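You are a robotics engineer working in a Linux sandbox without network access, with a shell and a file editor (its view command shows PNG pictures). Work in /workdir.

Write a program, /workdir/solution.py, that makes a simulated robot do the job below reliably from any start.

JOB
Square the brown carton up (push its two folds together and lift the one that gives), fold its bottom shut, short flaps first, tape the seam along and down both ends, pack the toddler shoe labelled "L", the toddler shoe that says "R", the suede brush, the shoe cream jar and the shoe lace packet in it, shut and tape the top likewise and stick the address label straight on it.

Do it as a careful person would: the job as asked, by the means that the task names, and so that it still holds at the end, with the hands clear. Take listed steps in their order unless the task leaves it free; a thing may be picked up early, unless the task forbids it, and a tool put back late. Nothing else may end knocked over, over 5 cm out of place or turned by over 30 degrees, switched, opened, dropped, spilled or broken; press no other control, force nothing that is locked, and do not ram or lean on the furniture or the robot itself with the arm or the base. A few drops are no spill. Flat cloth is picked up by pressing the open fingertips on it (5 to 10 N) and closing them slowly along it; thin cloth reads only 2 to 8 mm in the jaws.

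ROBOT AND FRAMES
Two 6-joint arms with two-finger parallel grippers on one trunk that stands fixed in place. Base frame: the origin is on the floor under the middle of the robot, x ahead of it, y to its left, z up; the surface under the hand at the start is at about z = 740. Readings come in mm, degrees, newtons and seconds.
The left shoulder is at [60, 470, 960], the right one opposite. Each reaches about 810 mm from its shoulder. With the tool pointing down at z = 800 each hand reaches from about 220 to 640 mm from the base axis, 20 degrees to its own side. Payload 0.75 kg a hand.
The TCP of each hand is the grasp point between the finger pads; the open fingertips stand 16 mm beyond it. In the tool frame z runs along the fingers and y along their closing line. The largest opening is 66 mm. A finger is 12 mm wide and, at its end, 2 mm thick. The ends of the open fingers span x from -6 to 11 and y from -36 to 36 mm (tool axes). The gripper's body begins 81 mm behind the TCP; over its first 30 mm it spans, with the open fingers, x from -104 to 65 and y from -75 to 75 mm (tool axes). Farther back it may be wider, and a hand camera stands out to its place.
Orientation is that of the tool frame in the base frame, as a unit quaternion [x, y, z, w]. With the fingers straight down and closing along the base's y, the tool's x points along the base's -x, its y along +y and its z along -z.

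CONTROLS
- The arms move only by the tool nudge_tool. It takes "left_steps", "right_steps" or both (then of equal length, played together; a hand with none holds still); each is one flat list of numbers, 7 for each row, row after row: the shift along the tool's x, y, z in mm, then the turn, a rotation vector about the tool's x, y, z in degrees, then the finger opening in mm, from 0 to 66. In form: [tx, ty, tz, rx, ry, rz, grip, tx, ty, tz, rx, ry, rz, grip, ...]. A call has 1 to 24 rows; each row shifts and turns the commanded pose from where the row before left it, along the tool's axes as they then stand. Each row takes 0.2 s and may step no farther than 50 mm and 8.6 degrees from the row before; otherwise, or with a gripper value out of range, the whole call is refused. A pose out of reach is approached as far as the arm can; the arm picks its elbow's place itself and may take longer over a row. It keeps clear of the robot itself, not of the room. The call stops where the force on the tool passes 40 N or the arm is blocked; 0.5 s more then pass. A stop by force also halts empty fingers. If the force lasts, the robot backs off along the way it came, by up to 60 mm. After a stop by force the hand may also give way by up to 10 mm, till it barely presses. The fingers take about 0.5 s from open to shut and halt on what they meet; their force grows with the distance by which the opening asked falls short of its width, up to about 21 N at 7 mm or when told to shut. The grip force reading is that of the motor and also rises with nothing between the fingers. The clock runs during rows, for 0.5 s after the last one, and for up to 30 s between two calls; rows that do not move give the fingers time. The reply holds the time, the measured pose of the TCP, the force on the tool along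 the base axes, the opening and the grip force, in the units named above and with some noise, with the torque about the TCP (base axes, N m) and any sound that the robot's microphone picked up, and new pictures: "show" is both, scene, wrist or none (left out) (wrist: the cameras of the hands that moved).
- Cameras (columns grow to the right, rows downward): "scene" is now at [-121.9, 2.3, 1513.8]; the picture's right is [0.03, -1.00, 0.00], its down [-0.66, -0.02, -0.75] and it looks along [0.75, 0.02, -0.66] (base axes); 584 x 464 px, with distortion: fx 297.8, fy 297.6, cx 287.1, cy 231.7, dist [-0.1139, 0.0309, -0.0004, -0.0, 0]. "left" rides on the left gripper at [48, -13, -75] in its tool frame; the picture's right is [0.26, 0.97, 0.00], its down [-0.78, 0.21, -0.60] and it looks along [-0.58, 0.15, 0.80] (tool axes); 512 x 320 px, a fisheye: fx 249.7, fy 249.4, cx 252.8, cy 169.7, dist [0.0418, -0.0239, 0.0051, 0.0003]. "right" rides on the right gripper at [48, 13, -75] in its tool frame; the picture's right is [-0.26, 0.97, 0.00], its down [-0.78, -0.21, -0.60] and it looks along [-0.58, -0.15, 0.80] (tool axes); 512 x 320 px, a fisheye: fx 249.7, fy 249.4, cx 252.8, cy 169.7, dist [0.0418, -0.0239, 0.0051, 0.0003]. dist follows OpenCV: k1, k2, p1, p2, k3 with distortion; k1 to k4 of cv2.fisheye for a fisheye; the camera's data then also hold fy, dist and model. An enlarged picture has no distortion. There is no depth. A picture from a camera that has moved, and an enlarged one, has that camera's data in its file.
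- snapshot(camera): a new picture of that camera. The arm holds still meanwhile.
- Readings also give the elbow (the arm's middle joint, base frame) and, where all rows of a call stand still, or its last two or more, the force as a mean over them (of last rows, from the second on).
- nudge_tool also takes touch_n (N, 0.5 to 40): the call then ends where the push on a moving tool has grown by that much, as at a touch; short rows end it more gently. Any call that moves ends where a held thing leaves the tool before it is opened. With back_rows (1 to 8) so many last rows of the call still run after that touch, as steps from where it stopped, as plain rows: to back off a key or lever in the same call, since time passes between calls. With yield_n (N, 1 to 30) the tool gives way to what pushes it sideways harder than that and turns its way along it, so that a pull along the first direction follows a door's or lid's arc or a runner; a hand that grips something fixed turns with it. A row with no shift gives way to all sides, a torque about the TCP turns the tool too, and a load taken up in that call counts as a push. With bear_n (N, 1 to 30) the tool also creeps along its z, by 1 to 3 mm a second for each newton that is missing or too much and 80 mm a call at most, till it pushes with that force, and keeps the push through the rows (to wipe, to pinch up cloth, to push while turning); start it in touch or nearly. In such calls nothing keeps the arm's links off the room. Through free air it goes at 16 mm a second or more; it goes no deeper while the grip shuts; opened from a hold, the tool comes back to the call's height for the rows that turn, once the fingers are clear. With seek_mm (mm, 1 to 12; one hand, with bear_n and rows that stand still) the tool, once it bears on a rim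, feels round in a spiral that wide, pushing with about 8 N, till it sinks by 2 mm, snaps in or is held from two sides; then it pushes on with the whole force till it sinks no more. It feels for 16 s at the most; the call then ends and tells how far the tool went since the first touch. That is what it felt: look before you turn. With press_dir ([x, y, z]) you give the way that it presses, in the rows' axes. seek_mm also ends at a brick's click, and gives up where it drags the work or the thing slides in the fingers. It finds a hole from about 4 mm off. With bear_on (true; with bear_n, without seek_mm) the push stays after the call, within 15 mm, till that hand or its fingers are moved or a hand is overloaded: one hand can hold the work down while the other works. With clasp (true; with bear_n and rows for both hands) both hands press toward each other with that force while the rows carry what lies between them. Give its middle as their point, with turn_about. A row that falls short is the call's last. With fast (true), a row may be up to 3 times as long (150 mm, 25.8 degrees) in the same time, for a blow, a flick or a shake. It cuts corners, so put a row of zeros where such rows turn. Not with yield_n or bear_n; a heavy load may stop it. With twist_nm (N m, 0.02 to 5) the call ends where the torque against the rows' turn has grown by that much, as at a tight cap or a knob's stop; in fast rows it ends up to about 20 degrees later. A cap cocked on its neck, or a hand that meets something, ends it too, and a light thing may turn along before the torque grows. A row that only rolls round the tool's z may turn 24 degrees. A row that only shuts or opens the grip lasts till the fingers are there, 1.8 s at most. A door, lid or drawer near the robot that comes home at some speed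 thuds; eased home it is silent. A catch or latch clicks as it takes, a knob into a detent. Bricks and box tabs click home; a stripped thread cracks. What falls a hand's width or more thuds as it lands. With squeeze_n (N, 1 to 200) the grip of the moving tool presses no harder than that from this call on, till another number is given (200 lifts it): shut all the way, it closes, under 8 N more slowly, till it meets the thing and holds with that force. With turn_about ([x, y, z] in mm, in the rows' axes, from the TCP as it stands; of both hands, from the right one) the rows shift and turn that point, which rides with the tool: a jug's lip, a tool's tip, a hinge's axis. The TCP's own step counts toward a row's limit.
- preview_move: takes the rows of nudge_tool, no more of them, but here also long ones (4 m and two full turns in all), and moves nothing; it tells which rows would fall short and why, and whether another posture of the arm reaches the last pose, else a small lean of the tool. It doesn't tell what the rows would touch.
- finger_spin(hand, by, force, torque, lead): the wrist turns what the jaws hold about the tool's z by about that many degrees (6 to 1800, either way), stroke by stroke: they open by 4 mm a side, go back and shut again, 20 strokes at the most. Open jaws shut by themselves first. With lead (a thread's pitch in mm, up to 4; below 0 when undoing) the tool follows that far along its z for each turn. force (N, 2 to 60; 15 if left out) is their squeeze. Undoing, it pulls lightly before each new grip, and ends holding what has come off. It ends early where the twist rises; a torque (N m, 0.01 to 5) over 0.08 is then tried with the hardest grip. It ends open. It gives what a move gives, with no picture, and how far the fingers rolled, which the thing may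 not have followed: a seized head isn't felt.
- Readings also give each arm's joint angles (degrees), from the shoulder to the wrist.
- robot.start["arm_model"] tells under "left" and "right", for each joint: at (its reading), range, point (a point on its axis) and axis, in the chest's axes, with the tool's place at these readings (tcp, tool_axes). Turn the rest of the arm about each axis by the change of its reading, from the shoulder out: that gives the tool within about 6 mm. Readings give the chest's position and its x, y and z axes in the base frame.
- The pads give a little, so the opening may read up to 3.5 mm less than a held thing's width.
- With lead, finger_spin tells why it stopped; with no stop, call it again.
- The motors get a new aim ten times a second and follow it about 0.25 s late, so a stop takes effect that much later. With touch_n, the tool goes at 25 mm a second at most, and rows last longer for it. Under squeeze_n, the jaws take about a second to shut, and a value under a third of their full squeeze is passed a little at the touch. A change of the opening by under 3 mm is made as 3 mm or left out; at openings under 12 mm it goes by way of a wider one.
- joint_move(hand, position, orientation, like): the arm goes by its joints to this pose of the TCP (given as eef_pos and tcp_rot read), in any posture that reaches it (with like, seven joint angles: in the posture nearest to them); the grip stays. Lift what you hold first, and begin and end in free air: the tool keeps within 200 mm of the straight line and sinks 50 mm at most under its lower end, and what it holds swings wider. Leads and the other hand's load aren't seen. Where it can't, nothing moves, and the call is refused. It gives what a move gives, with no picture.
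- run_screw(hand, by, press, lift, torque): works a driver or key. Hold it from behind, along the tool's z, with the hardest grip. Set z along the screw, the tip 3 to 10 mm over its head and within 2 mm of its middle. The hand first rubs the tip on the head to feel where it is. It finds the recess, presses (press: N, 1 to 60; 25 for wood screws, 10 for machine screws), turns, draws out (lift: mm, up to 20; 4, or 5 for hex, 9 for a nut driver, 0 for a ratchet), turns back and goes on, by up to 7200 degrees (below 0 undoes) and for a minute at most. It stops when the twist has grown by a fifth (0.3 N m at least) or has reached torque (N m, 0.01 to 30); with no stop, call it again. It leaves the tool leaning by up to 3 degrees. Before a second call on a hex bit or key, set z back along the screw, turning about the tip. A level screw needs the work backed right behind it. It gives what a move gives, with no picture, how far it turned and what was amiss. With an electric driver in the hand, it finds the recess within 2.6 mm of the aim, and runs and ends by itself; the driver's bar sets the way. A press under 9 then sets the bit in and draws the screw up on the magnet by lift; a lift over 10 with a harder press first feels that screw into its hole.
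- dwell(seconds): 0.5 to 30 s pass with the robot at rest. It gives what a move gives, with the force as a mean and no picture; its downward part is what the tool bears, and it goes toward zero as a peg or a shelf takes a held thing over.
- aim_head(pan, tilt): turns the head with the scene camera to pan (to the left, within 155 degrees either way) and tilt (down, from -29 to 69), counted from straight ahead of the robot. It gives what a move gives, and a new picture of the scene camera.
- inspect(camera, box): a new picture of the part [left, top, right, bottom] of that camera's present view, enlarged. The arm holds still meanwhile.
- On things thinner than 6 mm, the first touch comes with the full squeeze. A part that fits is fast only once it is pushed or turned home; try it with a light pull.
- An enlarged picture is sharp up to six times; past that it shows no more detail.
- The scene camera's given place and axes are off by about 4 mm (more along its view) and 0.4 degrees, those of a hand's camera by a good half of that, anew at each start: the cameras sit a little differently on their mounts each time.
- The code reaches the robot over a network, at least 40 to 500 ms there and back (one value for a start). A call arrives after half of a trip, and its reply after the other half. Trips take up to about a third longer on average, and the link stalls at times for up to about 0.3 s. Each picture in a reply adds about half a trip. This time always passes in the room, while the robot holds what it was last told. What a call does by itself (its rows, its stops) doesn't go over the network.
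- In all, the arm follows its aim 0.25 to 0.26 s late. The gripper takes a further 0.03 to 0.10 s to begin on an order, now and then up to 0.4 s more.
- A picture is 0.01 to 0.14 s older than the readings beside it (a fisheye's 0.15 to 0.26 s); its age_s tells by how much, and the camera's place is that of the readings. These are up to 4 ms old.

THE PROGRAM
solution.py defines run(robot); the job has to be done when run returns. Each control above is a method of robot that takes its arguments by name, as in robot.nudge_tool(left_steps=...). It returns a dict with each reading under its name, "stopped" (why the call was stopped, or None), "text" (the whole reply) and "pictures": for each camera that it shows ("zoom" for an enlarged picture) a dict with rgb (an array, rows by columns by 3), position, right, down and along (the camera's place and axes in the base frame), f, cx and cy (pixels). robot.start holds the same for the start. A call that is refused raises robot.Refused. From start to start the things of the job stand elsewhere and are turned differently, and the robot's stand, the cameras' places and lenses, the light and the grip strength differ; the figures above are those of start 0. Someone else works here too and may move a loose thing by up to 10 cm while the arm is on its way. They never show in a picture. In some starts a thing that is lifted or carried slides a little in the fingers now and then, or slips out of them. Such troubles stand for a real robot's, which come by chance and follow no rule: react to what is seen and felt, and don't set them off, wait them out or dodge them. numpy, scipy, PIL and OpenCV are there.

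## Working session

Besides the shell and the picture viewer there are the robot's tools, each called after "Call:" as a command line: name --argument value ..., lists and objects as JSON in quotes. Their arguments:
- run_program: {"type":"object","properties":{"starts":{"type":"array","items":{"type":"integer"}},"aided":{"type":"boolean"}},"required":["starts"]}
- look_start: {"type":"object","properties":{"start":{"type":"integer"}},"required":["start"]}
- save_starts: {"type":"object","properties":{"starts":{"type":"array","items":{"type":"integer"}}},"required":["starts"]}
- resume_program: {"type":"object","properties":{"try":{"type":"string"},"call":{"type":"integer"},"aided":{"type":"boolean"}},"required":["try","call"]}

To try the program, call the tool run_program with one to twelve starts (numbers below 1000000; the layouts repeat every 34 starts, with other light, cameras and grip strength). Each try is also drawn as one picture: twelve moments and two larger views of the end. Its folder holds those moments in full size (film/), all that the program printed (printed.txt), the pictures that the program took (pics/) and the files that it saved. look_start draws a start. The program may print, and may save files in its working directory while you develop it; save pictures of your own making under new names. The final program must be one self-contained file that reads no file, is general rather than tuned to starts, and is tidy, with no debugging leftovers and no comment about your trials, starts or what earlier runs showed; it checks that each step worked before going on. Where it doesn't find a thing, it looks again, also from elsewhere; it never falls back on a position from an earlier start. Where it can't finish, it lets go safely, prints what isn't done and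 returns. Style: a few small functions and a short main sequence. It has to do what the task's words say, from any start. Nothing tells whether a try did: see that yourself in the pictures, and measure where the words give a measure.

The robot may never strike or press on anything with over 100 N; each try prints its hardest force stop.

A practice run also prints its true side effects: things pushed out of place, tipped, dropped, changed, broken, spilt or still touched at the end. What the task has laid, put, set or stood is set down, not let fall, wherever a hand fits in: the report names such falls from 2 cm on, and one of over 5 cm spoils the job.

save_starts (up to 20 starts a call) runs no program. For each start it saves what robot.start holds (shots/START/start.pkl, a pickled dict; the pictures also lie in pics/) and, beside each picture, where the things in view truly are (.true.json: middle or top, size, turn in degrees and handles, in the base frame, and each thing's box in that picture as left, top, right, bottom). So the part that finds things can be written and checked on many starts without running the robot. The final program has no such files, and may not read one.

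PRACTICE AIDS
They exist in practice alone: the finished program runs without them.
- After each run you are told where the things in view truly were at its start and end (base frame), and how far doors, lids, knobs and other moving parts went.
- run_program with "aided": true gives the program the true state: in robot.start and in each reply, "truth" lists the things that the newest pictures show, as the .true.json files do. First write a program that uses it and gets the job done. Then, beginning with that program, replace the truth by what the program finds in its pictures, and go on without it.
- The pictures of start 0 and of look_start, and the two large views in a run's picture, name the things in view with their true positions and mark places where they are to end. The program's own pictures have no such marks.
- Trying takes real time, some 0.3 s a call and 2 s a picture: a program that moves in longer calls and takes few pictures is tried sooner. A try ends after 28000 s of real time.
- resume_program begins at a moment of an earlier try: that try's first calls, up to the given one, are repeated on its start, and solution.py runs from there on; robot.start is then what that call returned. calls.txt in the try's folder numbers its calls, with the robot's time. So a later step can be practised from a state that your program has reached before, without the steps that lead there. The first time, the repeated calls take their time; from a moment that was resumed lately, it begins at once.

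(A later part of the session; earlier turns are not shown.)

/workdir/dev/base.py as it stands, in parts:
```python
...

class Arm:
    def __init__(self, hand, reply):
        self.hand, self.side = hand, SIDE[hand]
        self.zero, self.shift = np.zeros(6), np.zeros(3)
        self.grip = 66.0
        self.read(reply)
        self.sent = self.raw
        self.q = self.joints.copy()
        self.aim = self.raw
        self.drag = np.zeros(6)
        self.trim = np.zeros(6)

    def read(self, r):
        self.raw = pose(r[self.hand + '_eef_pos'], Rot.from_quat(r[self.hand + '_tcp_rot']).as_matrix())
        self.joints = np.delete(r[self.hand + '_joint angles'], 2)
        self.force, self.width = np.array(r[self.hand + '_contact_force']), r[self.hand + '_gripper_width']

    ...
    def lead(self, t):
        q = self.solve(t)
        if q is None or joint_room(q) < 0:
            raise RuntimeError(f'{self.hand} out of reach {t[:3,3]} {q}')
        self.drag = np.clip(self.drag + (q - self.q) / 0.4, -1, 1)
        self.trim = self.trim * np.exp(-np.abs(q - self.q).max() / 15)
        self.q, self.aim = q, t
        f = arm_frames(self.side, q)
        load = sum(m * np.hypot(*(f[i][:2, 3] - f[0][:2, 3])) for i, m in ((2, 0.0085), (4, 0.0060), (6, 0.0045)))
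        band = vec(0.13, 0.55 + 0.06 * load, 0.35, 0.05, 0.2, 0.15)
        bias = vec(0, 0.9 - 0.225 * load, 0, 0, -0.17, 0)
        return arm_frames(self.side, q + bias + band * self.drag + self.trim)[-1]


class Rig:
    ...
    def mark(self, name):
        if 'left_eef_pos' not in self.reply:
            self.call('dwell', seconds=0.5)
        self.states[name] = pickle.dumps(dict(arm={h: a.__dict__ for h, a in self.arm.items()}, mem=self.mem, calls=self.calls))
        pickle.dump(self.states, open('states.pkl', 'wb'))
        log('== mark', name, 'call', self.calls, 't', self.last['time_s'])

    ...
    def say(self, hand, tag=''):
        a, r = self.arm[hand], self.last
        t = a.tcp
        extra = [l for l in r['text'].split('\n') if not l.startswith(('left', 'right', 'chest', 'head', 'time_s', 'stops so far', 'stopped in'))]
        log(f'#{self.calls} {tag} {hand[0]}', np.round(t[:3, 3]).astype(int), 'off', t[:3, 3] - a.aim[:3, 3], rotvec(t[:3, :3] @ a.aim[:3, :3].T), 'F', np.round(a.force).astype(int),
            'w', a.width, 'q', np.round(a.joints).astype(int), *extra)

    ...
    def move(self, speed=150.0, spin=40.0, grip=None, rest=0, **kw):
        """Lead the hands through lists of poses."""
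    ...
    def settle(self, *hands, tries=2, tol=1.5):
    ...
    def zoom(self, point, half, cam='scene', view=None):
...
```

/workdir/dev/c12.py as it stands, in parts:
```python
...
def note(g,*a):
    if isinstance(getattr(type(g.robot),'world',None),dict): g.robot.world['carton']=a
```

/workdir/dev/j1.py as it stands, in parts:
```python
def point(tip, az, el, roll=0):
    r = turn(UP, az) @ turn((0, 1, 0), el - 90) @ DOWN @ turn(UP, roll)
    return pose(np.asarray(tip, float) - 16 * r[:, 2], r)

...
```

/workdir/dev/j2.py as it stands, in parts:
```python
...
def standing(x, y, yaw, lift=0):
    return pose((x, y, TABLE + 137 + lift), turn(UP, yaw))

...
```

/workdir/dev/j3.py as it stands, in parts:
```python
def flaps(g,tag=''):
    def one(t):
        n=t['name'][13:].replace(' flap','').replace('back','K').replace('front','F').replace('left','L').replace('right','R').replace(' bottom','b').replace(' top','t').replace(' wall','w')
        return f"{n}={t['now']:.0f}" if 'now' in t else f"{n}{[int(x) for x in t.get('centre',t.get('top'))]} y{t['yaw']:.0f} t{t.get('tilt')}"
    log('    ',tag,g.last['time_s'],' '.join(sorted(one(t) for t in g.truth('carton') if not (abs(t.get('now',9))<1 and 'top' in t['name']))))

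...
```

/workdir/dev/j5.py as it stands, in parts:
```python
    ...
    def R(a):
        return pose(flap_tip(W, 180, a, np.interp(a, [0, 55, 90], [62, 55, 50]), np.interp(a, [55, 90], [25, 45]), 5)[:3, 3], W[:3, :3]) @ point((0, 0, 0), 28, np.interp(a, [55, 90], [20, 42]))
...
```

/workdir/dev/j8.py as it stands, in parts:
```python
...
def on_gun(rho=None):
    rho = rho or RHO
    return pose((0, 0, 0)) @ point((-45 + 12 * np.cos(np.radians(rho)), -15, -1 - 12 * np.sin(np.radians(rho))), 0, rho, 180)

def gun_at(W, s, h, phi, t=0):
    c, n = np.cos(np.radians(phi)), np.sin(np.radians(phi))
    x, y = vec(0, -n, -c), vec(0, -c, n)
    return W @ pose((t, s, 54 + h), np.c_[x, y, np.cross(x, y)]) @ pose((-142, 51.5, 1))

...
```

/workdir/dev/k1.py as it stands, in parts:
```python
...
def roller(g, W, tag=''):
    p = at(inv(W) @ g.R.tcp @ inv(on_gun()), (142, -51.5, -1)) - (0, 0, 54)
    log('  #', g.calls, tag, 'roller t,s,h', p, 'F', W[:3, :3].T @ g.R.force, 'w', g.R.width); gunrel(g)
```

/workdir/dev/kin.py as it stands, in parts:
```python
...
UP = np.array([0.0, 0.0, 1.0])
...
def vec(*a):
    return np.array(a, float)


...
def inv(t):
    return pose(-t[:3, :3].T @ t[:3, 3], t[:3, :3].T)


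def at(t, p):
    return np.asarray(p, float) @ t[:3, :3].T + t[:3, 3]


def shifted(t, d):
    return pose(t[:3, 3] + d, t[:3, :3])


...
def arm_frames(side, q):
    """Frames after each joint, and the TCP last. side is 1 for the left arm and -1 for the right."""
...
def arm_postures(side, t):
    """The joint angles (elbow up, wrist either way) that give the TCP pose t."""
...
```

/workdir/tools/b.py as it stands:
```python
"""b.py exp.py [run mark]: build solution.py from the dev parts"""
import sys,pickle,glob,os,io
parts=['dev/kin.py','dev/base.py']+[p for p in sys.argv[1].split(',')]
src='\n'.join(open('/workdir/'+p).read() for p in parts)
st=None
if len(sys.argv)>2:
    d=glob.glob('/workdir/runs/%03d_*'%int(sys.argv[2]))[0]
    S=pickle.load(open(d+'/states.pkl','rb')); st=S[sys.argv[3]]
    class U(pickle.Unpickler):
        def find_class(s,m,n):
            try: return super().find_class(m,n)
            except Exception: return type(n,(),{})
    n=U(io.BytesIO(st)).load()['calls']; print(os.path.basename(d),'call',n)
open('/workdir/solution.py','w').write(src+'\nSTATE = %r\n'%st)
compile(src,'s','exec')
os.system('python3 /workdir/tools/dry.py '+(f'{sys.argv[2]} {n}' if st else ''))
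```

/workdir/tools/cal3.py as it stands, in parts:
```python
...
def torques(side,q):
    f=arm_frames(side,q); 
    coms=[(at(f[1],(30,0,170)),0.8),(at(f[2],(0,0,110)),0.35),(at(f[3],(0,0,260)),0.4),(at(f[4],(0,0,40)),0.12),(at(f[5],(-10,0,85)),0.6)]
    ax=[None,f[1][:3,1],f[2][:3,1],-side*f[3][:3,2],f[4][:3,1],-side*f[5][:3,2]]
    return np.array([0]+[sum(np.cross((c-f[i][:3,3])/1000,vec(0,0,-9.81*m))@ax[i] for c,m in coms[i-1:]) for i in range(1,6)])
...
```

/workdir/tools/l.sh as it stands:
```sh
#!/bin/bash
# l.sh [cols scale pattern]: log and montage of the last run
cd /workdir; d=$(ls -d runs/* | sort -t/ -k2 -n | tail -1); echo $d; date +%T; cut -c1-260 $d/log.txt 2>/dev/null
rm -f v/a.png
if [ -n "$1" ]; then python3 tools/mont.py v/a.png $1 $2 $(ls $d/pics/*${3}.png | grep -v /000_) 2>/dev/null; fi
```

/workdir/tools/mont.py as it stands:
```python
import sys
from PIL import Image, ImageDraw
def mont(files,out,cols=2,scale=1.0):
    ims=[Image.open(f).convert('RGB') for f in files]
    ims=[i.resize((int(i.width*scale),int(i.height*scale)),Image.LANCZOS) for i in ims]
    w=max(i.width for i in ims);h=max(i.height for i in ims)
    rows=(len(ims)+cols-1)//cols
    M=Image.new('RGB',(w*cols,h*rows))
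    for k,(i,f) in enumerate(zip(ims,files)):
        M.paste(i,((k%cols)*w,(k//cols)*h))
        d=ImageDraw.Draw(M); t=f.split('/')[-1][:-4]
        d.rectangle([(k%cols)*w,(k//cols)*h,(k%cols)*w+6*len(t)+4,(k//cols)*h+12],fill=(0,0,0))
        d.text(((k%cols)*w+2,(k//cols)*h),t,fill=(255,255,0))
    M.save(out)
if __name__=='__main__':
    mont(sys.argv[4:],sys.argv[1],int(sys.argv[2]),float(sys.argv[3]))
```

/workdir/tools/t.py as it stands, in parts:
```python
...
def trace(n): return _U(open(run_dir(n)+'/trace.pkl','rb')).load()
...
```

```bash
cd /workdir && cat > tools/stiff.py <<'EOF'
import sys; sys.path.insert(0,'/workdir/tools')
from t import *
np.set_printoptions(precision=3,suppress=True,linewidth=200)
def jt(side,q,p,F,M=np.zeros(3)):
    f=arm_frames(side,q); ax=[-side*f[0][:3,2],f[1][:3,1],f[2][:3,1],-side*f[3][:3,2],f[4][:3,1],-side*f[5][:3,2]]
    return np.array([a@(np.cross(p-x[:3,3],F)/1000+M) for a,x in zip(ax,f)])
def grav(side,q):
    f=arm_frames(side,q); out=np.zeros((5,6))
    pts=[(f[2][:3,3],2),(f[4][:3,3],3),(f[6][:3,3],6),(at(f[6],(100,0,-200)),6),(at(f[2],(100,0,0)),3)]
    for i,(p,k) in enumerate(pts): out[i,:k]=jt(side,q,p,-UP)[:k]
    return out
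if __name__=='__main__':
  D=[]
  for n in range(12,44):
    try: T=trace(n)
    except Exception as e: continue
    for t in T:
      if t['name']!='nudge_tool' or t['r']['stopped']: continue
      for h,side in (('left',1),('right',-1)):
        a=t['arm'][h]; q=np.array(a['joints'])
        qs=arm_postures(side,a['sent']); qm=arm_postures(side,a['raw'])
        if not qs or abs(q[4])<15: continue
        qc=min([q+(c-q+180)%360-180 for c in qs],key=lambda c:abs(c-q).sum())
        if np.abs(qc-q).max()>8: continue
        tau=jt(side,q,a['raw'][:3,3],np.array(t['r'][h+'_contact_force']),np.array(t['r'][h+'_wrist_torque']))
        D.append((q-qc,tau,grav(side,q),q))
  dq=np.array([d[0] for d in D]); tau=np.array([d[1] for d in D]); G=np.array([d[2] for d in D]); print(len(D), q)
  for j in range(6):
    A=np.c_[tau[:,j],G[:,:,j],np.ones(len(D))]
    w=np.ones(len(D))
    for _ in range(8):
        x=np.linalg.lstsq(A*w[:,None],dq[:,j]*w,rcond=1e-6)[0]; r=dq[:,j]-A@x; w=1/np.sqrt(1+(r/0.15)**2)
    print(j+1,x,'sd',dq[:,j].std().round(2),'res',np.median(abs(r)).round(3),np.percentile(abs(r),90).round(3))
EOF
python3 tools/stiff.py; python3 - <<'EOF'
import sys; sys.path.insert(0,'/workdir/tools')
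from t import *
print(trace(43)[1]['r']['text'])
EOF
```

```text
899 [ 17.   38.   50.8  50.9  70.3 -35.1]
1 [ 0.301  0.     0.     0.     0.     0.    -0.022] sd 0.58 res 0.16 0.487
2 [ 0.296 -3.839 -1.64   4.996  1.549 -1.219 -0.465] sd 1.27 res 0.426 1.266
3 [ 0.128  0.     3.683  0.088 -1.113 -5.606 -0.737] sd 0.54 res 0.182 0.631
4 [ 0.755 -0.     0.     0.579 -1.4    0.    -0.039] sd 0.65 res 0.213 0.651
5 [0.099 0.    0.    0.951 0.887 0.    0.006] sd 0.41 res 0.258 0.634
6 [ 2.386  0.     0.     0.    -2.504  0.    -0.01 ] sd 0.53 res 0.278 0.771
time_s: 320.6
left_eef_pos: [330.0, 4.4, 923.7]
left_tcp_rot: [-0.464, 0.698, -0.304, -0.453]
left_contact_force: [-3.5, 3.5, 15.6]
left_mean force: [-2.86, 3.7, 15.6]
left_wrist_torque: [0.05, 0.06, 0.19]
left_gripper_width: 0.0
left_gripper_force: 14.5
left_joint angles: [41.1, 32.0, 0.0, 94.4, 80.0, 61.6, 59.8]
left_elbow: [217.8, 331.7, 1182.9]
right_eef_pos: [485.0, -80.7, 1066.1]
right_tcp_rot: [-0.455, 0.802, 0.123, 0.368]
right_contact_force: [13.1, 2.9, -3.5]
right_mean force: [13.18, 3.48, -2.33]
right_wrist_torque: [-0.3, -0.4, -0.12]
right_gripper_width: 22.9
right_gripper_force: 20.4
right_joint angles: [40.6, 15.1, 0.0, 80.3, 8.3, 39.5, -22.8]
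right_elbow: [163.1, -382.0, 1234.1]
right joints allow a turn about the tool's z of: [190.0, -150.0]
chest position: [-0.2, 0.0, 959.9]
chest axes: [[1.0, 0.0, 0.0001], [0.0, 1.0, 0.0], [-0.0001, 0.0, 1.0]]
head pan, tilt: [0.0, 52.0]
```

```bash
cd /workdir && python3 - <<'EOF'
s=open('dev/base.py').read()
s=s.replace("""        band = vec(0.13, 0.55 + 0.06 * load, 0.35, 0.05, 0.2, 0.15)
        bias = vec(0, 0.9 - 0.225 * load, 0, 0, -0.17, 0)
""","""        held = torques(self.side, f, at(f[6], self.burden[:3]), -UP * self.burden[3])
        load += held[1]
        band = vec(0.13, 0.55 + 0.06 * load, 0.35 + 0.15 * held[2], 0.05, 0.2, 0.15)
        bias = vec(0, 0.9 - 0.225 * load, 0, 0, -0.17, 0) - held * vec(0, 0.06, 0.25, 1.2, 1.1, 5.5)
""")
s=s.replace("        self.trim = np.zeros(6)\n\n    def read","        self.trim = np.zeros(6)\n        self.burden = np.zeros(4)\n\n    def read")
s=s.replace("class Arm:","""def torques(side, f, point, force):
    hinges = [-side * f[0][:3, 2], f[1][:3, 1], f[2][:3, 1], -side * f[3][:3, 2], f[4][:3, 1], -side * f[5][:3, 2]]
    return np.array([a @ np.cross(point - x[:3, 3], force) for a, x in zip(hinges, f)]) / 1000


class Arm:""")
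open('dev/base.py','w').write(s)
EOF
cat > dev/k2.py <<'EOF'
def main(g):
    W = standing(381, -7, 56); note(g, W)
    g.R.burden = vec(*at(inv(on_gun()), (25, 0, -4)), 4); g.R.trim *= 0
    T = lambda s, h, phi, t=2: gun_at(W, s, h, phi, t) @ on_gun()
    look = lambda s, h=0: g.zoom(at(W, (0, s, 54 + h)), 90)
    def step(*keys, speed=30):
        g.move(right=[T(*k) for k in keys], speed=speed, spin=20, rest=1, show='scene'); roller(g, W, keys[-1])
    step((-175, 20, 8), (-165, -50, 8), speed=80); g.settle('right')
    step((-98, -50, 8))
    step((-98, -5, 8))
    step((-98, 14, 10), (-85, 4, 14)); look(-100)
    step((-15, 4, 16))
    L = lambda h: W @ point((55, -10, 54 + h), 185, 30, 180)
    g.move(left=[shifted(g.L.aim, UP * 35), L(25)]); g.move(left=L(-14), speed=40, rest=1); g.say('left'); flaps(g)
    g.mark('half')
    step((60, 3, 30), (115, -2, 52)); look(0)
    step((132, -6, 58), (140, -16, 60), (100, -30, 60)); look(120, -20)
    step((100, -60, 60)); look(120, -40)
    g.mark('down')
    step((138, -58, 60), (140, -80, 45), (140, -82, 20)); look(120, -40)
    step((175, -70, 30), (190, 30, 40), speed=80); look(90, -20); flaps(g)
EOF
python3 tools/b.py $(cat P),dev/k2.py 40 end
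```

```text
DRY FAIL RuntimeError('right out of reach [ 145.   151.  1129.8] None') [(658, 'step((175, -70, 30), (190, 30, 40), speed=80); look(90, -20); flaps(g)'), (644, "g.move(right=[T(*k) for k in keys], speed=speed, spin=20, rest=1, show='scene'); roller(g, W, keys[-")]

040_start12 call 148
```

```bash
cd /workdir && sed -i 's/step((175, -70, 30), (190, 30, 40), speed=80)/step((165, -70, 20), (160, 30, 10), (60, 60, 10), speed=80)/' dev/k2.py && python3 tools/b.py $(cat P),dev/k2.py 40 end
```

```text
dry ok

040_start12 call 148
```

Call:
resume_program --try "040_start12" --call 148 --aided true

```text
start 12: the program ran to its end; ended at 358 s after 24 calls; force stops 0; side effects: pc carton back bottom is still touched; pc gun is still touched; picture: runs/044_start12/film.png
truly, at the start (base frame, mm): brown carton middle [441.0, 100.0, 742.0], turned -90.0 degrees; toddler shoe middle [371.0, 385.0, 762.0], turned 0.0 degrees; brown carton inside top [396.0, 100.0, 828.0], turned -90.0 degrees; toddler shoe middle [669.0, 396.0, 762.0], turned -71.0 degrees; suede brush middle [504.0, 267.0, 754.0], turned -34.0 degrees; shoe cream jar middle [558.0, 453.0, 759.0], turned -73.0 degrees; shoe lace packet middle [606.0, 263.0, 751.0], turned -88.0 degrees; address label middle [511.0, -450.0, 815.0], turned -90.0 degrees; brown carton back bottom flap middle [347.0, -70.0, 752.0], turned to 0.0 degrees (shut 90.0, open 0.0); brown carton back wall middle [441.0, -70.0, 752.0], turned to 178.0 degrees (shut 90.0, open 0.0); brown carton front bottom flap middle [347.0, 100.0, 742.0], turned to 0.0 degrees (shut 90.0, open 0.0); brown carton back top flap middle [535.0, -70.0, 752.0], turned to 0.0 degrees (shut 90.0, open 0.0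); brown carton left bottom flap middle [351.0, 135.0, 749.0], turned to 0.0 degrees (shut 90.0, open 0.0); brown carton left wall middle [441.0, 135.0, 749.0], turned to 2.0 degrees (shut 90.0, open 0.0); red tape gun middle [455.0, -298.0, 769.0], turned 5.0 degrees; brown carton front top flap middle [535.0, 100.0, 742.0], turned to 0.0 degrees (shut 90.0, open 0.0)
truly, at the end (base frame, mm): brown carton middle [337.0, -84.0, 876.0], turned -33.0 degrees; toddler shoe middle [371.0, 385.0, 762.0], turned 0.0 degrees; toddler shoe middle [669.0, 396.0, 762.0], turned -71.0 degrees; suede brush middle [504.0, 268.0, 754.0], turned -34.0 degrees; shoe cream jar middle [558.0, 453.0, 759.0], turned -73.0 degrees; shoe lace packet middle [610.0, 263.0, 751.0], turned -82.0 degrees; address label middle [511.0, -450.0, 815.0], turned -90.0 degrees; brown carton back bottom flap middle [414.0, 22.0, 927.0], turned to 90.3 degrees (shut 90.0, open 0.0); brown carton back wall middle [437.0, 58.0, 876.0], turned to 92.3 degrees (shut 90.0, open 0.0); brown carton right bottom flap middle [454.0, -54.0, 923.0], turned to 90.0 degrees (shut 90.0, open 0.0); brown carton left bottom flap middle [320.0, 29.0, 923.0], turned to 90.0 degrees (shut 90.0, open 0.0); brown carton front bottom flap middle [361.0, -47.0, 927.0], turned to 90.3 degrees (shut 90.0, open 0.0); red tape gun middle [336.0, 10.0, 1079.0], turned -139.0 degrees; brown carton right wall middle [490.0, -79.0, 876.0], turned to 87.7 degrees (shut 90.0, open 0.0); brown carton left wall middle [285.0, 54.0, 876.0], turned to 87.7 degrees (shut 90.0, open 0.0); brown carton left top flap middle [285.0, 54.0, 786.0], turned to 0.0 degrees (shut 90.0, open 0.0)
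truly, parts that move: brown carton back bottom flap turns from 90 (shut) to 0 (open) degrees: 0 at the start, 0 to 90.3 on the way, 90.3 at the end; brown carton back wall turns from 90 (shut) to 0 (open) degrees: 178 at the start, 92.3 to 178 on the way, 92.3 at the end; brown carton front bottom flap turns from 90 (shut) to 0 (open) degrees: 0 at the start, 0 to 90.3 on the way, 90.3 at the end; brown carton back top flap turns from 90 (shut) to 0 (open) degrees: 0 at the start, 0 to 0 on the way, 0 at the end; brown carton left bottom flap turns from 90 (shut) to 0 (open) degrees: 0 at the start, 0 to 90 on the way, 90 at the end; brown carton left wall turns from 90 (shut) to 0 (open) degrees: 2 at the start, 2 to 87.7 on the way, 87.7 at the end; brown carton front top flap turns from 90 (shut) to 0 (open) degrees: 0 at the start, 0 to 0 on the way, 0 at the end; brown carton right bottom flap turns from 90 (shut) to 0 (open) degrees: 90 at the start, 90 to 90 on the way, 90 at the end
```

```bash
cd /workdir && tools/l.sh 3 0.7 zoom | sed 's/gun .* dev/dev/'
```

```text
runs/044_start12
23:29:31
  # 149 (-165, -50, 8) roller t,s,h [   0.7 -165.8  -62.6] F [12.5 -5.8 -0.8] w 21.8
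    dev [3.3 1.6 1.9] [3.3 2.3 3.7] nose [ 3.4  0.6 -1. ]
  # 152 (-98, -50, 8) roller t,s,h [  -1.7 -118.4  -55.3] F [11.5 -9.7 -1.4] w 22.9
    dev [2.6 5.7 1.7] [ 4.6 -3.6  2.8] nose [-0.5 19.7  0. ]
  # 153 (-98, -5, 8) roller t,s,h [   0.3 -116.3   -7.8] F [-2.1 -4.2 -9.7] w 22.9
    dev [2.1 5.5 1.2] [ 5.  -3.9  3.6] nose [-2.3 19.6 -2.4]
  # 154 (-85, 4, 14) roller t,s,h [  6.  -90.7  12.9] F [ 8.7 -1.7  5.2] w 21.8
    dev [4.9 1.6 1.5] [5.2 1.1 3.2] nose [ 4.4  2.4 -1. ]
  # 156 (-15, 4, 16) roller t,s,h [  2.2 -17.8  12.8] F [-6.9 -1.  -4.7] w 21.8
    dev [4.4 2.2 1.5] [5.  0.5 3.2] nose [ 3.4  4.6 -1. ]
#158  l [428  43 938] off [ 0.8 -2.6 12.7] [-1.6 -0.2  0.6] F [ 2 -1 14] w 0.0 q [32 41 71 62 73 72]
      324.6 Fb=90 Kb=90 Kw=92 Lb=90 Lw=88 Rb=90 Rw=88 [332, -80, 876] y-34 t90 inside[380, -8, 921] y-34 tNone
== mark half call 158 t 324.6
  # 160 (115, -2, 52) roller t,s,h [  3.9 107.9   5.7] F [-1.3 -1.1  1.3] w 21.8
    dev [4.9 2.4 1.4] [ 6.4 -0.9  2.5] nose [ 2.8  7.5 -0.3]
  # 162 (100, -30, 60) roller t,s,h [  3.7  91.8 -10. ] F [10.3 10.8  4.4] w 23.4
    dev [3.5 6.8 1.6] [ 6.5 -4.9  2.6] nose [-1.1 24.3  0. ]
  # 164 (100, -60, 60) roller t,s,h [  4.3  89.2 -37.8] F [2.6 2.5 6.5] w 27.8
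    dev [ 0.1 14.7  2.6] [  8.6 -10.1  -0.5] nose [-12.8  51.8   7.2]
== mark down call 166 t 344.5
  # 168 (140, -82, 20) roller t,s,h [ 13.3 126.9 -51.7] F [ 8.5  6.1 13. ] w 39.3
    dev [-5.4 30.9 16.9] [ 24.2 -16.4  -9.3] nose [-49.9 101.9  56.1]
  # 170 (60, 60, 10) roller t,s,h [ 6.6 68.5 58.6] F [8.9 1.5 2.6] w 25.7
    dev [ 57.1 -21.5  15.9] [ 60.    0.9 -10.1] nose [ 52.7 -55.1  55. ]
      356.6 Fb=90 Kb=90 Kw=92 Lb=90 Lw=88 Rb=90 Rw=88 [337, -84, 876] y-33 t90
== mark end call 172 t 358.4
```

View /workdir/v/a.png

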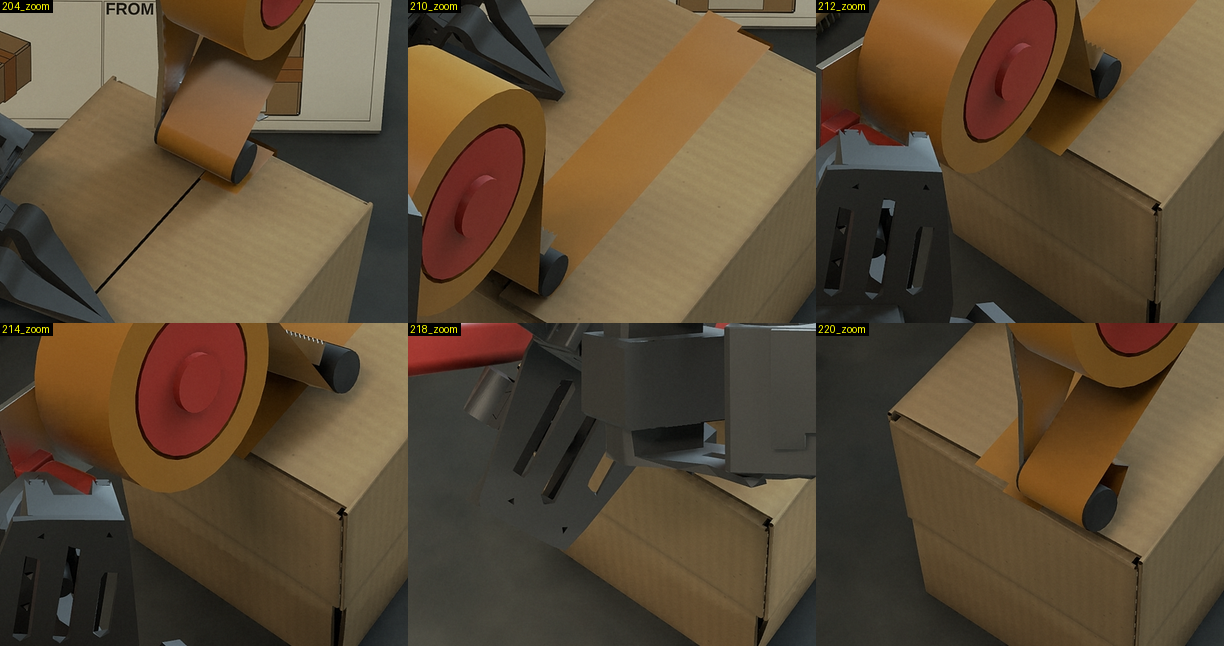

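```bash
cd /workdir && cat > dev/k2.py <<'EOF'
def main(g):
    W = standing(381, -7, 56); note(g, W)
    T = lambda s, h, phi, t=0: gun_at(W, s, h, phi, t) @ on_gun()
    look = lambda s, h=0: g.zoom(at(W, (0, s, 54 + h)), 90)
    def step(*keys, speed=30):
        g.move(right=[T(*k) for k in keys], speed=speed, spin=20, rest=1, show='scene'); roller(g, W, keys[-1])
    step((60, 4, 20), (122, 4, 28), (160, 10, 38), speed=40)
    step((162, -18, 58)); look(120, -20)
    step((102, -20, 60)); look(120, -20)
    step((102, -60, 60)); look(120, -40)
    g.mark('down')
    step((140, -58, 60), (144, -78, 50)); look(120, -40)
    step((140, -80, 25)); look(120, -40)
    step((175, -70, 25), (170, 30, 10), (60, 60, 10), speed=80); look(90, -20); flaps(g)
EOF
python3 tools/b.py $(cat P),dev/k2.py 44 half
```

```text
dry ok

044_start12 call 158
```

Call:
resume_program --try "044_start12" --call 158 --aided true

```text
start 12: the program ran to its end; ended at 358 s after 16 calls; force stops 2, the hardest at 40 N; side effects: pc gun is still touched; picture: runs/045_start12/film.png
truly, at the start (base frame, mm): brown carton middle [441.0, 100.0, 742.0], turned -90.0 degrees; toddler shoe middle [371.0, 385.0, 762.0], turned 0.0 degrees; brown carton inside top [396.0, 100.0, 828.0], turned -90.0 degrees; toddler shoe middle [669.0, 396.0, 762.0], turned -71.0 degrees; suede brush middle [504.0, 267.0, 754.0], turned -34.0 degrees; shoe cream jar middle [558.0, 453.0, 759.0], turned -73.0 degrees; shoe lace packet middle [606.0, 263.0, 751.0], turned -88.0 degrees; address label middle [511.0, -450.0, 815.0], turned -90.0 degrees; brown carton back bottom flap middle [347.0, -70.0, 752.0], turned to 0.0 degrees (shut 90.0, open 0.0); brown carton back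 wall middle [441.0, -70.0, 752.0], turned to 178.0 degrees (shut 90.0, open 0.0); brown carton front bottom flap middle [347.0, 100.0, 742.0], turned to 0.0 degrees (shut 90.0, open 0.0); brown carton back top flap middle [535.0, -70.0, 752.0], turned to 0.0 degrees (shut 90.0, open 0.0); brown carton left bottom flap middle [351.0, 135.0, 749.0], turned to 0.0 degrees (shut 90.0, open 0.0); brown carton left wall middle [441.0, 135.0, 749.0], turned to 2.0 degrees (shut 90.0, open 0.0); red tape gun middle [455.0, -298.0, 769.0], turned 5.0 degrees; brown carton front top flap middle [535.0, 100.0, 742.0], turned to 0.0 degrees (shut 90.0, open 0.0)
truly, at the end (base frame, mm): brown carton middle [349.0, -92.0, 876.0], turned -32.0 degrees; toddler shoe middle [371.0, 385.0, 762.0], turned 0.0 degrees; brown carton inside top [395.0, -18.0, 921.0], turned -32.0 degrees; toddler shoe middle [669.0, 396.0, 762.0], turned -71.0 degrees; suede brush middle [504.0, 268.0, 754.0], turned -34.0 degrees; shoe cream jar middle [558.0, 453.0, 759.0], turned -73.0 degrees; shoe lace packet middle [610.0, 263.0, 751.0], turned -82.0 degrees; address label middle [511.0, -450.0, 815.0], turned -90.0 degrees; brown carton back bottom flap middle [424.0, 15.0, 927.0], turned to 90.2 degrees (shut 90.0, open 0.0); brown carton back wall middle [447.0, 52.0, 876.0], turned to 92.3 degrees (shut 90.0, open 0.0); red tape gun middle [354.0, 7.0, 1138.0], turned -23.0 degrees; brown carton left bottom flap middle [331.0, 21.0, 923.0], turned to 90.0 degrees (shut 90.0, open 0.0); brown carton right bottom flap middle [466.0, -61.0, 923.0], turned to 90.0 degrees (shut 90.0, open 0.0); brown carton front bottom flap middle [372.0, -55.0, 927.0], turned to 90.2 degrees (shut 90.0, open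 0.0); brown carton left wall middle [295.0, 45.0, 876.0], turned to 87.7 degrees (shut 90.0, open 0.0); brown carton right wall middle [501.0, -85.0, 876.0], turned to 87.7 degrees (shut 90.0, open 0.0)
truly, parts that move: brown carton back bottom flap turns from 90 (shut) to 0 (open) degrees: 0 at the start, 0 to 90.2 on the way, 90.2 at the end; brown carton back wall turns from 90 (shut) to 0 (open) degrees: 178 at the start, 92.3 to 178 on the way, 92.3 at the end; brown carton front bottom flap turns from 90 (shut) to 0 (open) degrees: 0 at the start, 0 to 90.3 on the way, 90.2 at the end; brown carton back top flap turns from 90 (shut) to 0 (open) degrees: 0 at the start, 0 to 0 on the way, 0 at the end; brown carton left bottom flap turns from 90 (shut) to 0 (open) degrees: 0 at the start, 0 to 90 on the way, 90 at the end; brown carton left wall turns from 90 (shut) to 0 (open) degrees: 2 at the start, 2 to 87.7 on the way, 87.7 at the end; brown carton front top flap turns from 90 (shut) to 0 (open) degrees: 0 at the start, 0 to 0 on the way, 0 at the end; brown carton right bottom flap turns from 90 (shut) to 0 (open) degrees: 90 at the start, 90 to 90 on the way, 90 at the end
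```

```bash
cd /workdir && tools/l.sh 3 0.7 zoom | sed 's/gun .* dev/dev/'
```

```text
runs/045_start12
23:32:25
  # 160 (160, 10, 38) roller t,s,h [  1.1 161.6   3.9] F [-12.8  -9.6  -9.7] w 21.8
    dev [5.6 1.5 1.3] [6.4 1.6 2. ] nose [4.4 1.4 0.2]
  # 161 (162, -18, 58) roller t,s,h [ -0.8 161.1 -24.3] F [ 4.   3.9 -0.9] w 21.8
    dev [5.6 1.1 1.4] [6.9 0.9 1.7] nose [3.7 1.4 1. ]
#163 STOP stopped in row 5 (right hand): the force on the tool passed its limit at 40 N (the reading r [139 156 991] off [-35.1  27.2 -46.9] [-3.4  1.4 -0.1] F [  3 -14  -6] w 21.8 q [ 99  55  37 -66  84  19]
  # 163 (102, -20, 60) roller t,s,h [ -5.1 144.7 -64.9] F [ -9.8 -10.5  -5.5] w 21.8
    dev [5.6 1.7 1.1] [6.5 0.9 2.2] nose [ 4.2  2.8 -0.6]
#165 STOP stopped in row 4 (right hand): the force on the tool passed its limit at 40 N (the reading r [145 151 960] off [-28.4  21.9 -37.5] [-5.7  0.5  0.2] F [  2 -12  -6] w 21.8 q [ 98  55  44 -67  81  22]
  # 165 (102, -60, 60) roller t,s,h [ -8.  131.8 -90.1] F [-8.6 -8.3 -5.7] w 21.8
    dev [6.1 1.5 1.4] [6.3 1.9 1.2] nose [5.7 0.8 1.8]
== mark down call 167 t 343.2
  # 168 (144, -78, 50) roller t,s,h [  1.8 144.1 -63.3] F [13.4 11.9 -4.3] w 21.8
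    dev [6.6 1.1 1.2] [6.4 1.9 2.1] nose [ 6.9 -0.2 -0.2]
  # 170 (140, -80, 25) roller t,s,h [  3.5 143.3 -67.7] F [11.6  7.8 -2.8] w 21.8
    dev [6.1 2.  1.5] [6.1 1.9 2.1] nose [6.1 2.  0.7]
  # 172 (60, 60, 10) roller t,s,h [ 1.1 60.1 69.5] F [ 6.   1.9 -1.9] w 21.8
    dev [12.6  1.4  1.7] [13.2  1.2  3.4] nose [11.7  1.7 -0.9]
      356.2 Fb=90 Kb=90 Kw=92 Lb=90 Lw=88 Rb=90 Rw=88 [349, -92, 876] y-32 t90 inside[395, -18, 921] y-32 tNone
== mark end call 174 t 358.0
```

View /workdir/v/a.png

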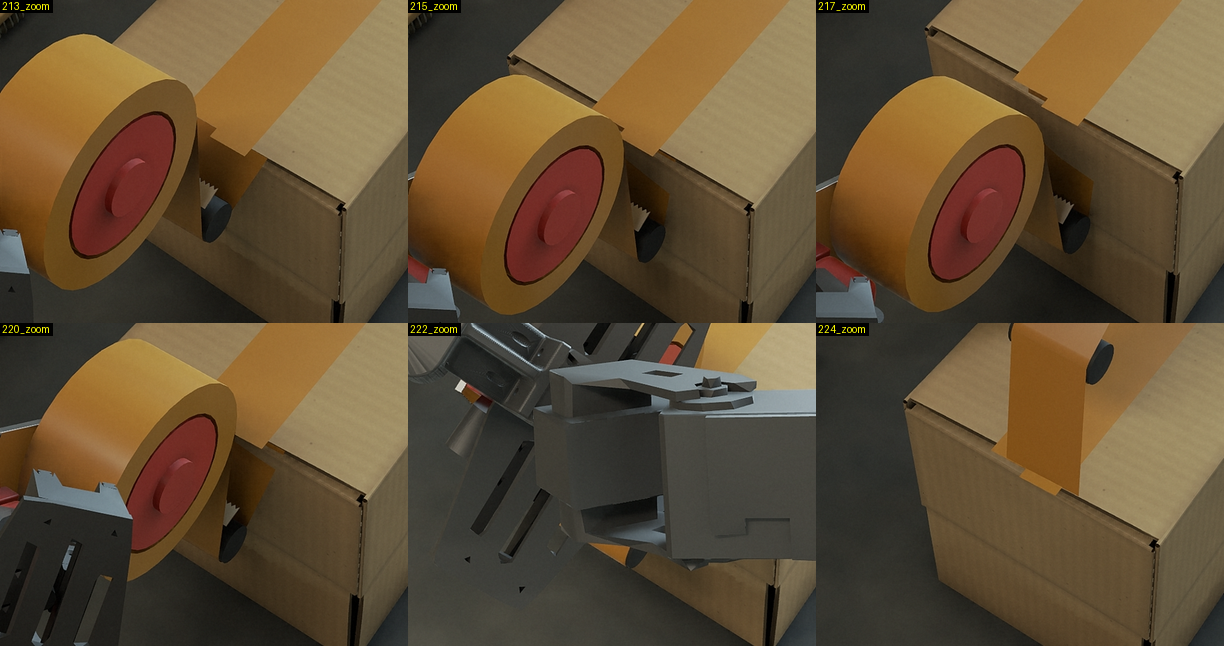

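```bash
cd /workdir && python3 - <<'EOF'
import sys; sys.path.insert(0,'/workdir/tools')
from t import *
for t in trace(45):
    r=t['r']
    if 'time_s' in r and 'right_eef_pos' in r:
        print(t['n'],r['time_s'],r['stopped'],r['right_eef_pos'],r['right_joint angles'],r['right_contact_force'],r['left_eef_pos'],r['left_contact_force'],[x['centre'] for x in r.get('truth',[]) if x['name']=='brown carton'])
print([t['r']['text'] for t in trace(45) if t['n']==163][0])
EOF
python3 tools/mont.py v/a.png 2 1 runs/045_start12/pics/214_scene.png runs/045_start12/pics/216_scene.png
```

```text
159 330.2 None [239.6, 85.2, 1120.7] [84.4, 23.6, 0.0, 60.4, -43.7, 65.3, 22.7] [0.3, -11.8, -2.1] [424.3, 37.0, 927.9] [1.1, -0.6, 14.4] [[332.0, -80.0, 876.0]]
160 333.2 None [181.2, 126.1, 1101.6] [92.8, 37.5, 0.0, 42.0, -50.2, 77.7, 20.2] [0.8, -16.0, -9.7] [424.4, 36.9, 927.9] [0.2, 0.5, 14.5] [[332.0, -80.0, 876.0]]
161 337.3 None [137.8, 155.1, 1031.5] [99.7, 56.3, 0.0, 27.0, -65.5, 86.3, 13.9] [-1.0, 5.5, -0.9] [424.4, 36.8, 927.9] [-0.2, -0.4, 14.3] [[332.0, -80.0, 876.0]]
163 339.4 stopped in row 5 (right hand): the force on the tool passed its limit at 40 N (the readings are from after the stop); the commanded pose is now the measured one [148.6, 149.8, 985.2] [98.7, 55.4, 0.0, 37.2, -65.8, 83.5, 19.0] [3.2, -14.0, -5.5] [424.4, 36.7, 928.4] [-2.1, 1.4, 1.5] [[332.0, -80.0, 876.0]]
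165 341.5 stopped in row 4 (right hand): the force on the tool passed its limit at 40 N (the readings are from after the stop); the commanded pose is now the measured one [155.5, 143.8, 955.0] [98.2, 55.1, 0.0, 43.8, -66.8, 81.4, 22.3] [2.1, -11.8, -5.7] [424.4, 36.6, 928.6] [-2.2, 0.8, 0.0] [[342.0, -87.0, 876.0]]
167 343.2 None [155.3, 143.9, 955.2] [98.2, 55.1, 0.0, 43.7, -66.8, 81.4, 22.3] [1.2, -10.5, -5.0] [424.4, 36.5, 928.7] [-1.6, 1.8, -0.5] [[342.0, -87.0, 876.0]]
168 346.3 None [166.9, 132.7, 1010.8] [96.4, 43.4, 0.0, 53.5, -63.8, 75.4, 31.1] [-2.4, 17.8, -4.3] [424.4, 36.4, 928.9] [-1.5, 0.8, 0.7] [[342.0, -87.0, 876.0]]
170 350.9 None [229.6, 89.7, 1046.5] [85.0, 23.9, 0.0, 73.4, -46.9, 55.2, 37.1] [0.0, 14.0, -2.8] [424.1, 36.5, 929.2] [-1.3, 0.7, -0.2] [[349.0, -92.0, 876.0]]
172 356.2 None [334.5, 15.9, 1191.0] [64.8, 13.6, 0.0, 59.4, -13.6, 61.4, 6.1] [1.8, 6.0, -1.9] [424.0, 36.4, 929.2] [0.9, 0.0, -0.6] [[349.0, -92.0, 876.0]]
174 358.0 None [334.4, 16.0, 1191.8] [64.8, 13.5, 0.0, 59.3, -13.6, 61.3, 6.1] [1.2, 6.6, -3.5] [424.0, 36.3, 929.2] [-0.3, 0.5, 0.5] [[349.0, -92.0, 876.0]]
time_s: 339.4
left_eef_pos: [424.4, 36.7, 928.4]
left_tcp_rot: [-0.456, 0.743, -0.265, -0.413]
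left_contact_force: [-2.1, 1.4, 1.5]
left_wrist_torque: [-0.01, -0.08, 0.04]
left_gripper_width: 0.0
left_gripper_force: 14.1
left_joint angles: [32.5, 41.3, 0.0, 71.1, 62.5, 73.2, 72.5]
left_elbow: [265.0, 340.0, 1145.9]
right_eef_pos: [148.6, 149.8, 985.2]
right_tcp_rot: [-0.571, 0.617, -0.256, 0.478]
right_contact_force: [3.2, -14.0, -5.5]
right_wrist_torque: [0.29, 0.19, 0.21]
right_gripper_width: 21.8
right_gripper_force: 20.4
right_joint angles: [98.7, 55.4, 0.0, 37.2, -65.8, 83.5, 19.0]
right_elbow: [18.1, -192.1, 1080.9]
right joints allow a turn about the tool's z of: [150.0, -190.0]
chest position: [-0.1, 0.0, 959.9]
chest axes: [[1.0, 0.0, 0.0], [0.0, 1.0, 0.0], [0.0, 0.0, 1.0]]
head pan, tilt: [0.0, 52.0]
stops so far: 1, the hardest at 40 N
stopped in row 5 (right hand): the force on the tool passed its limit at 40 N (the readings are from after the stop); the commanded pose is now the measured one
```

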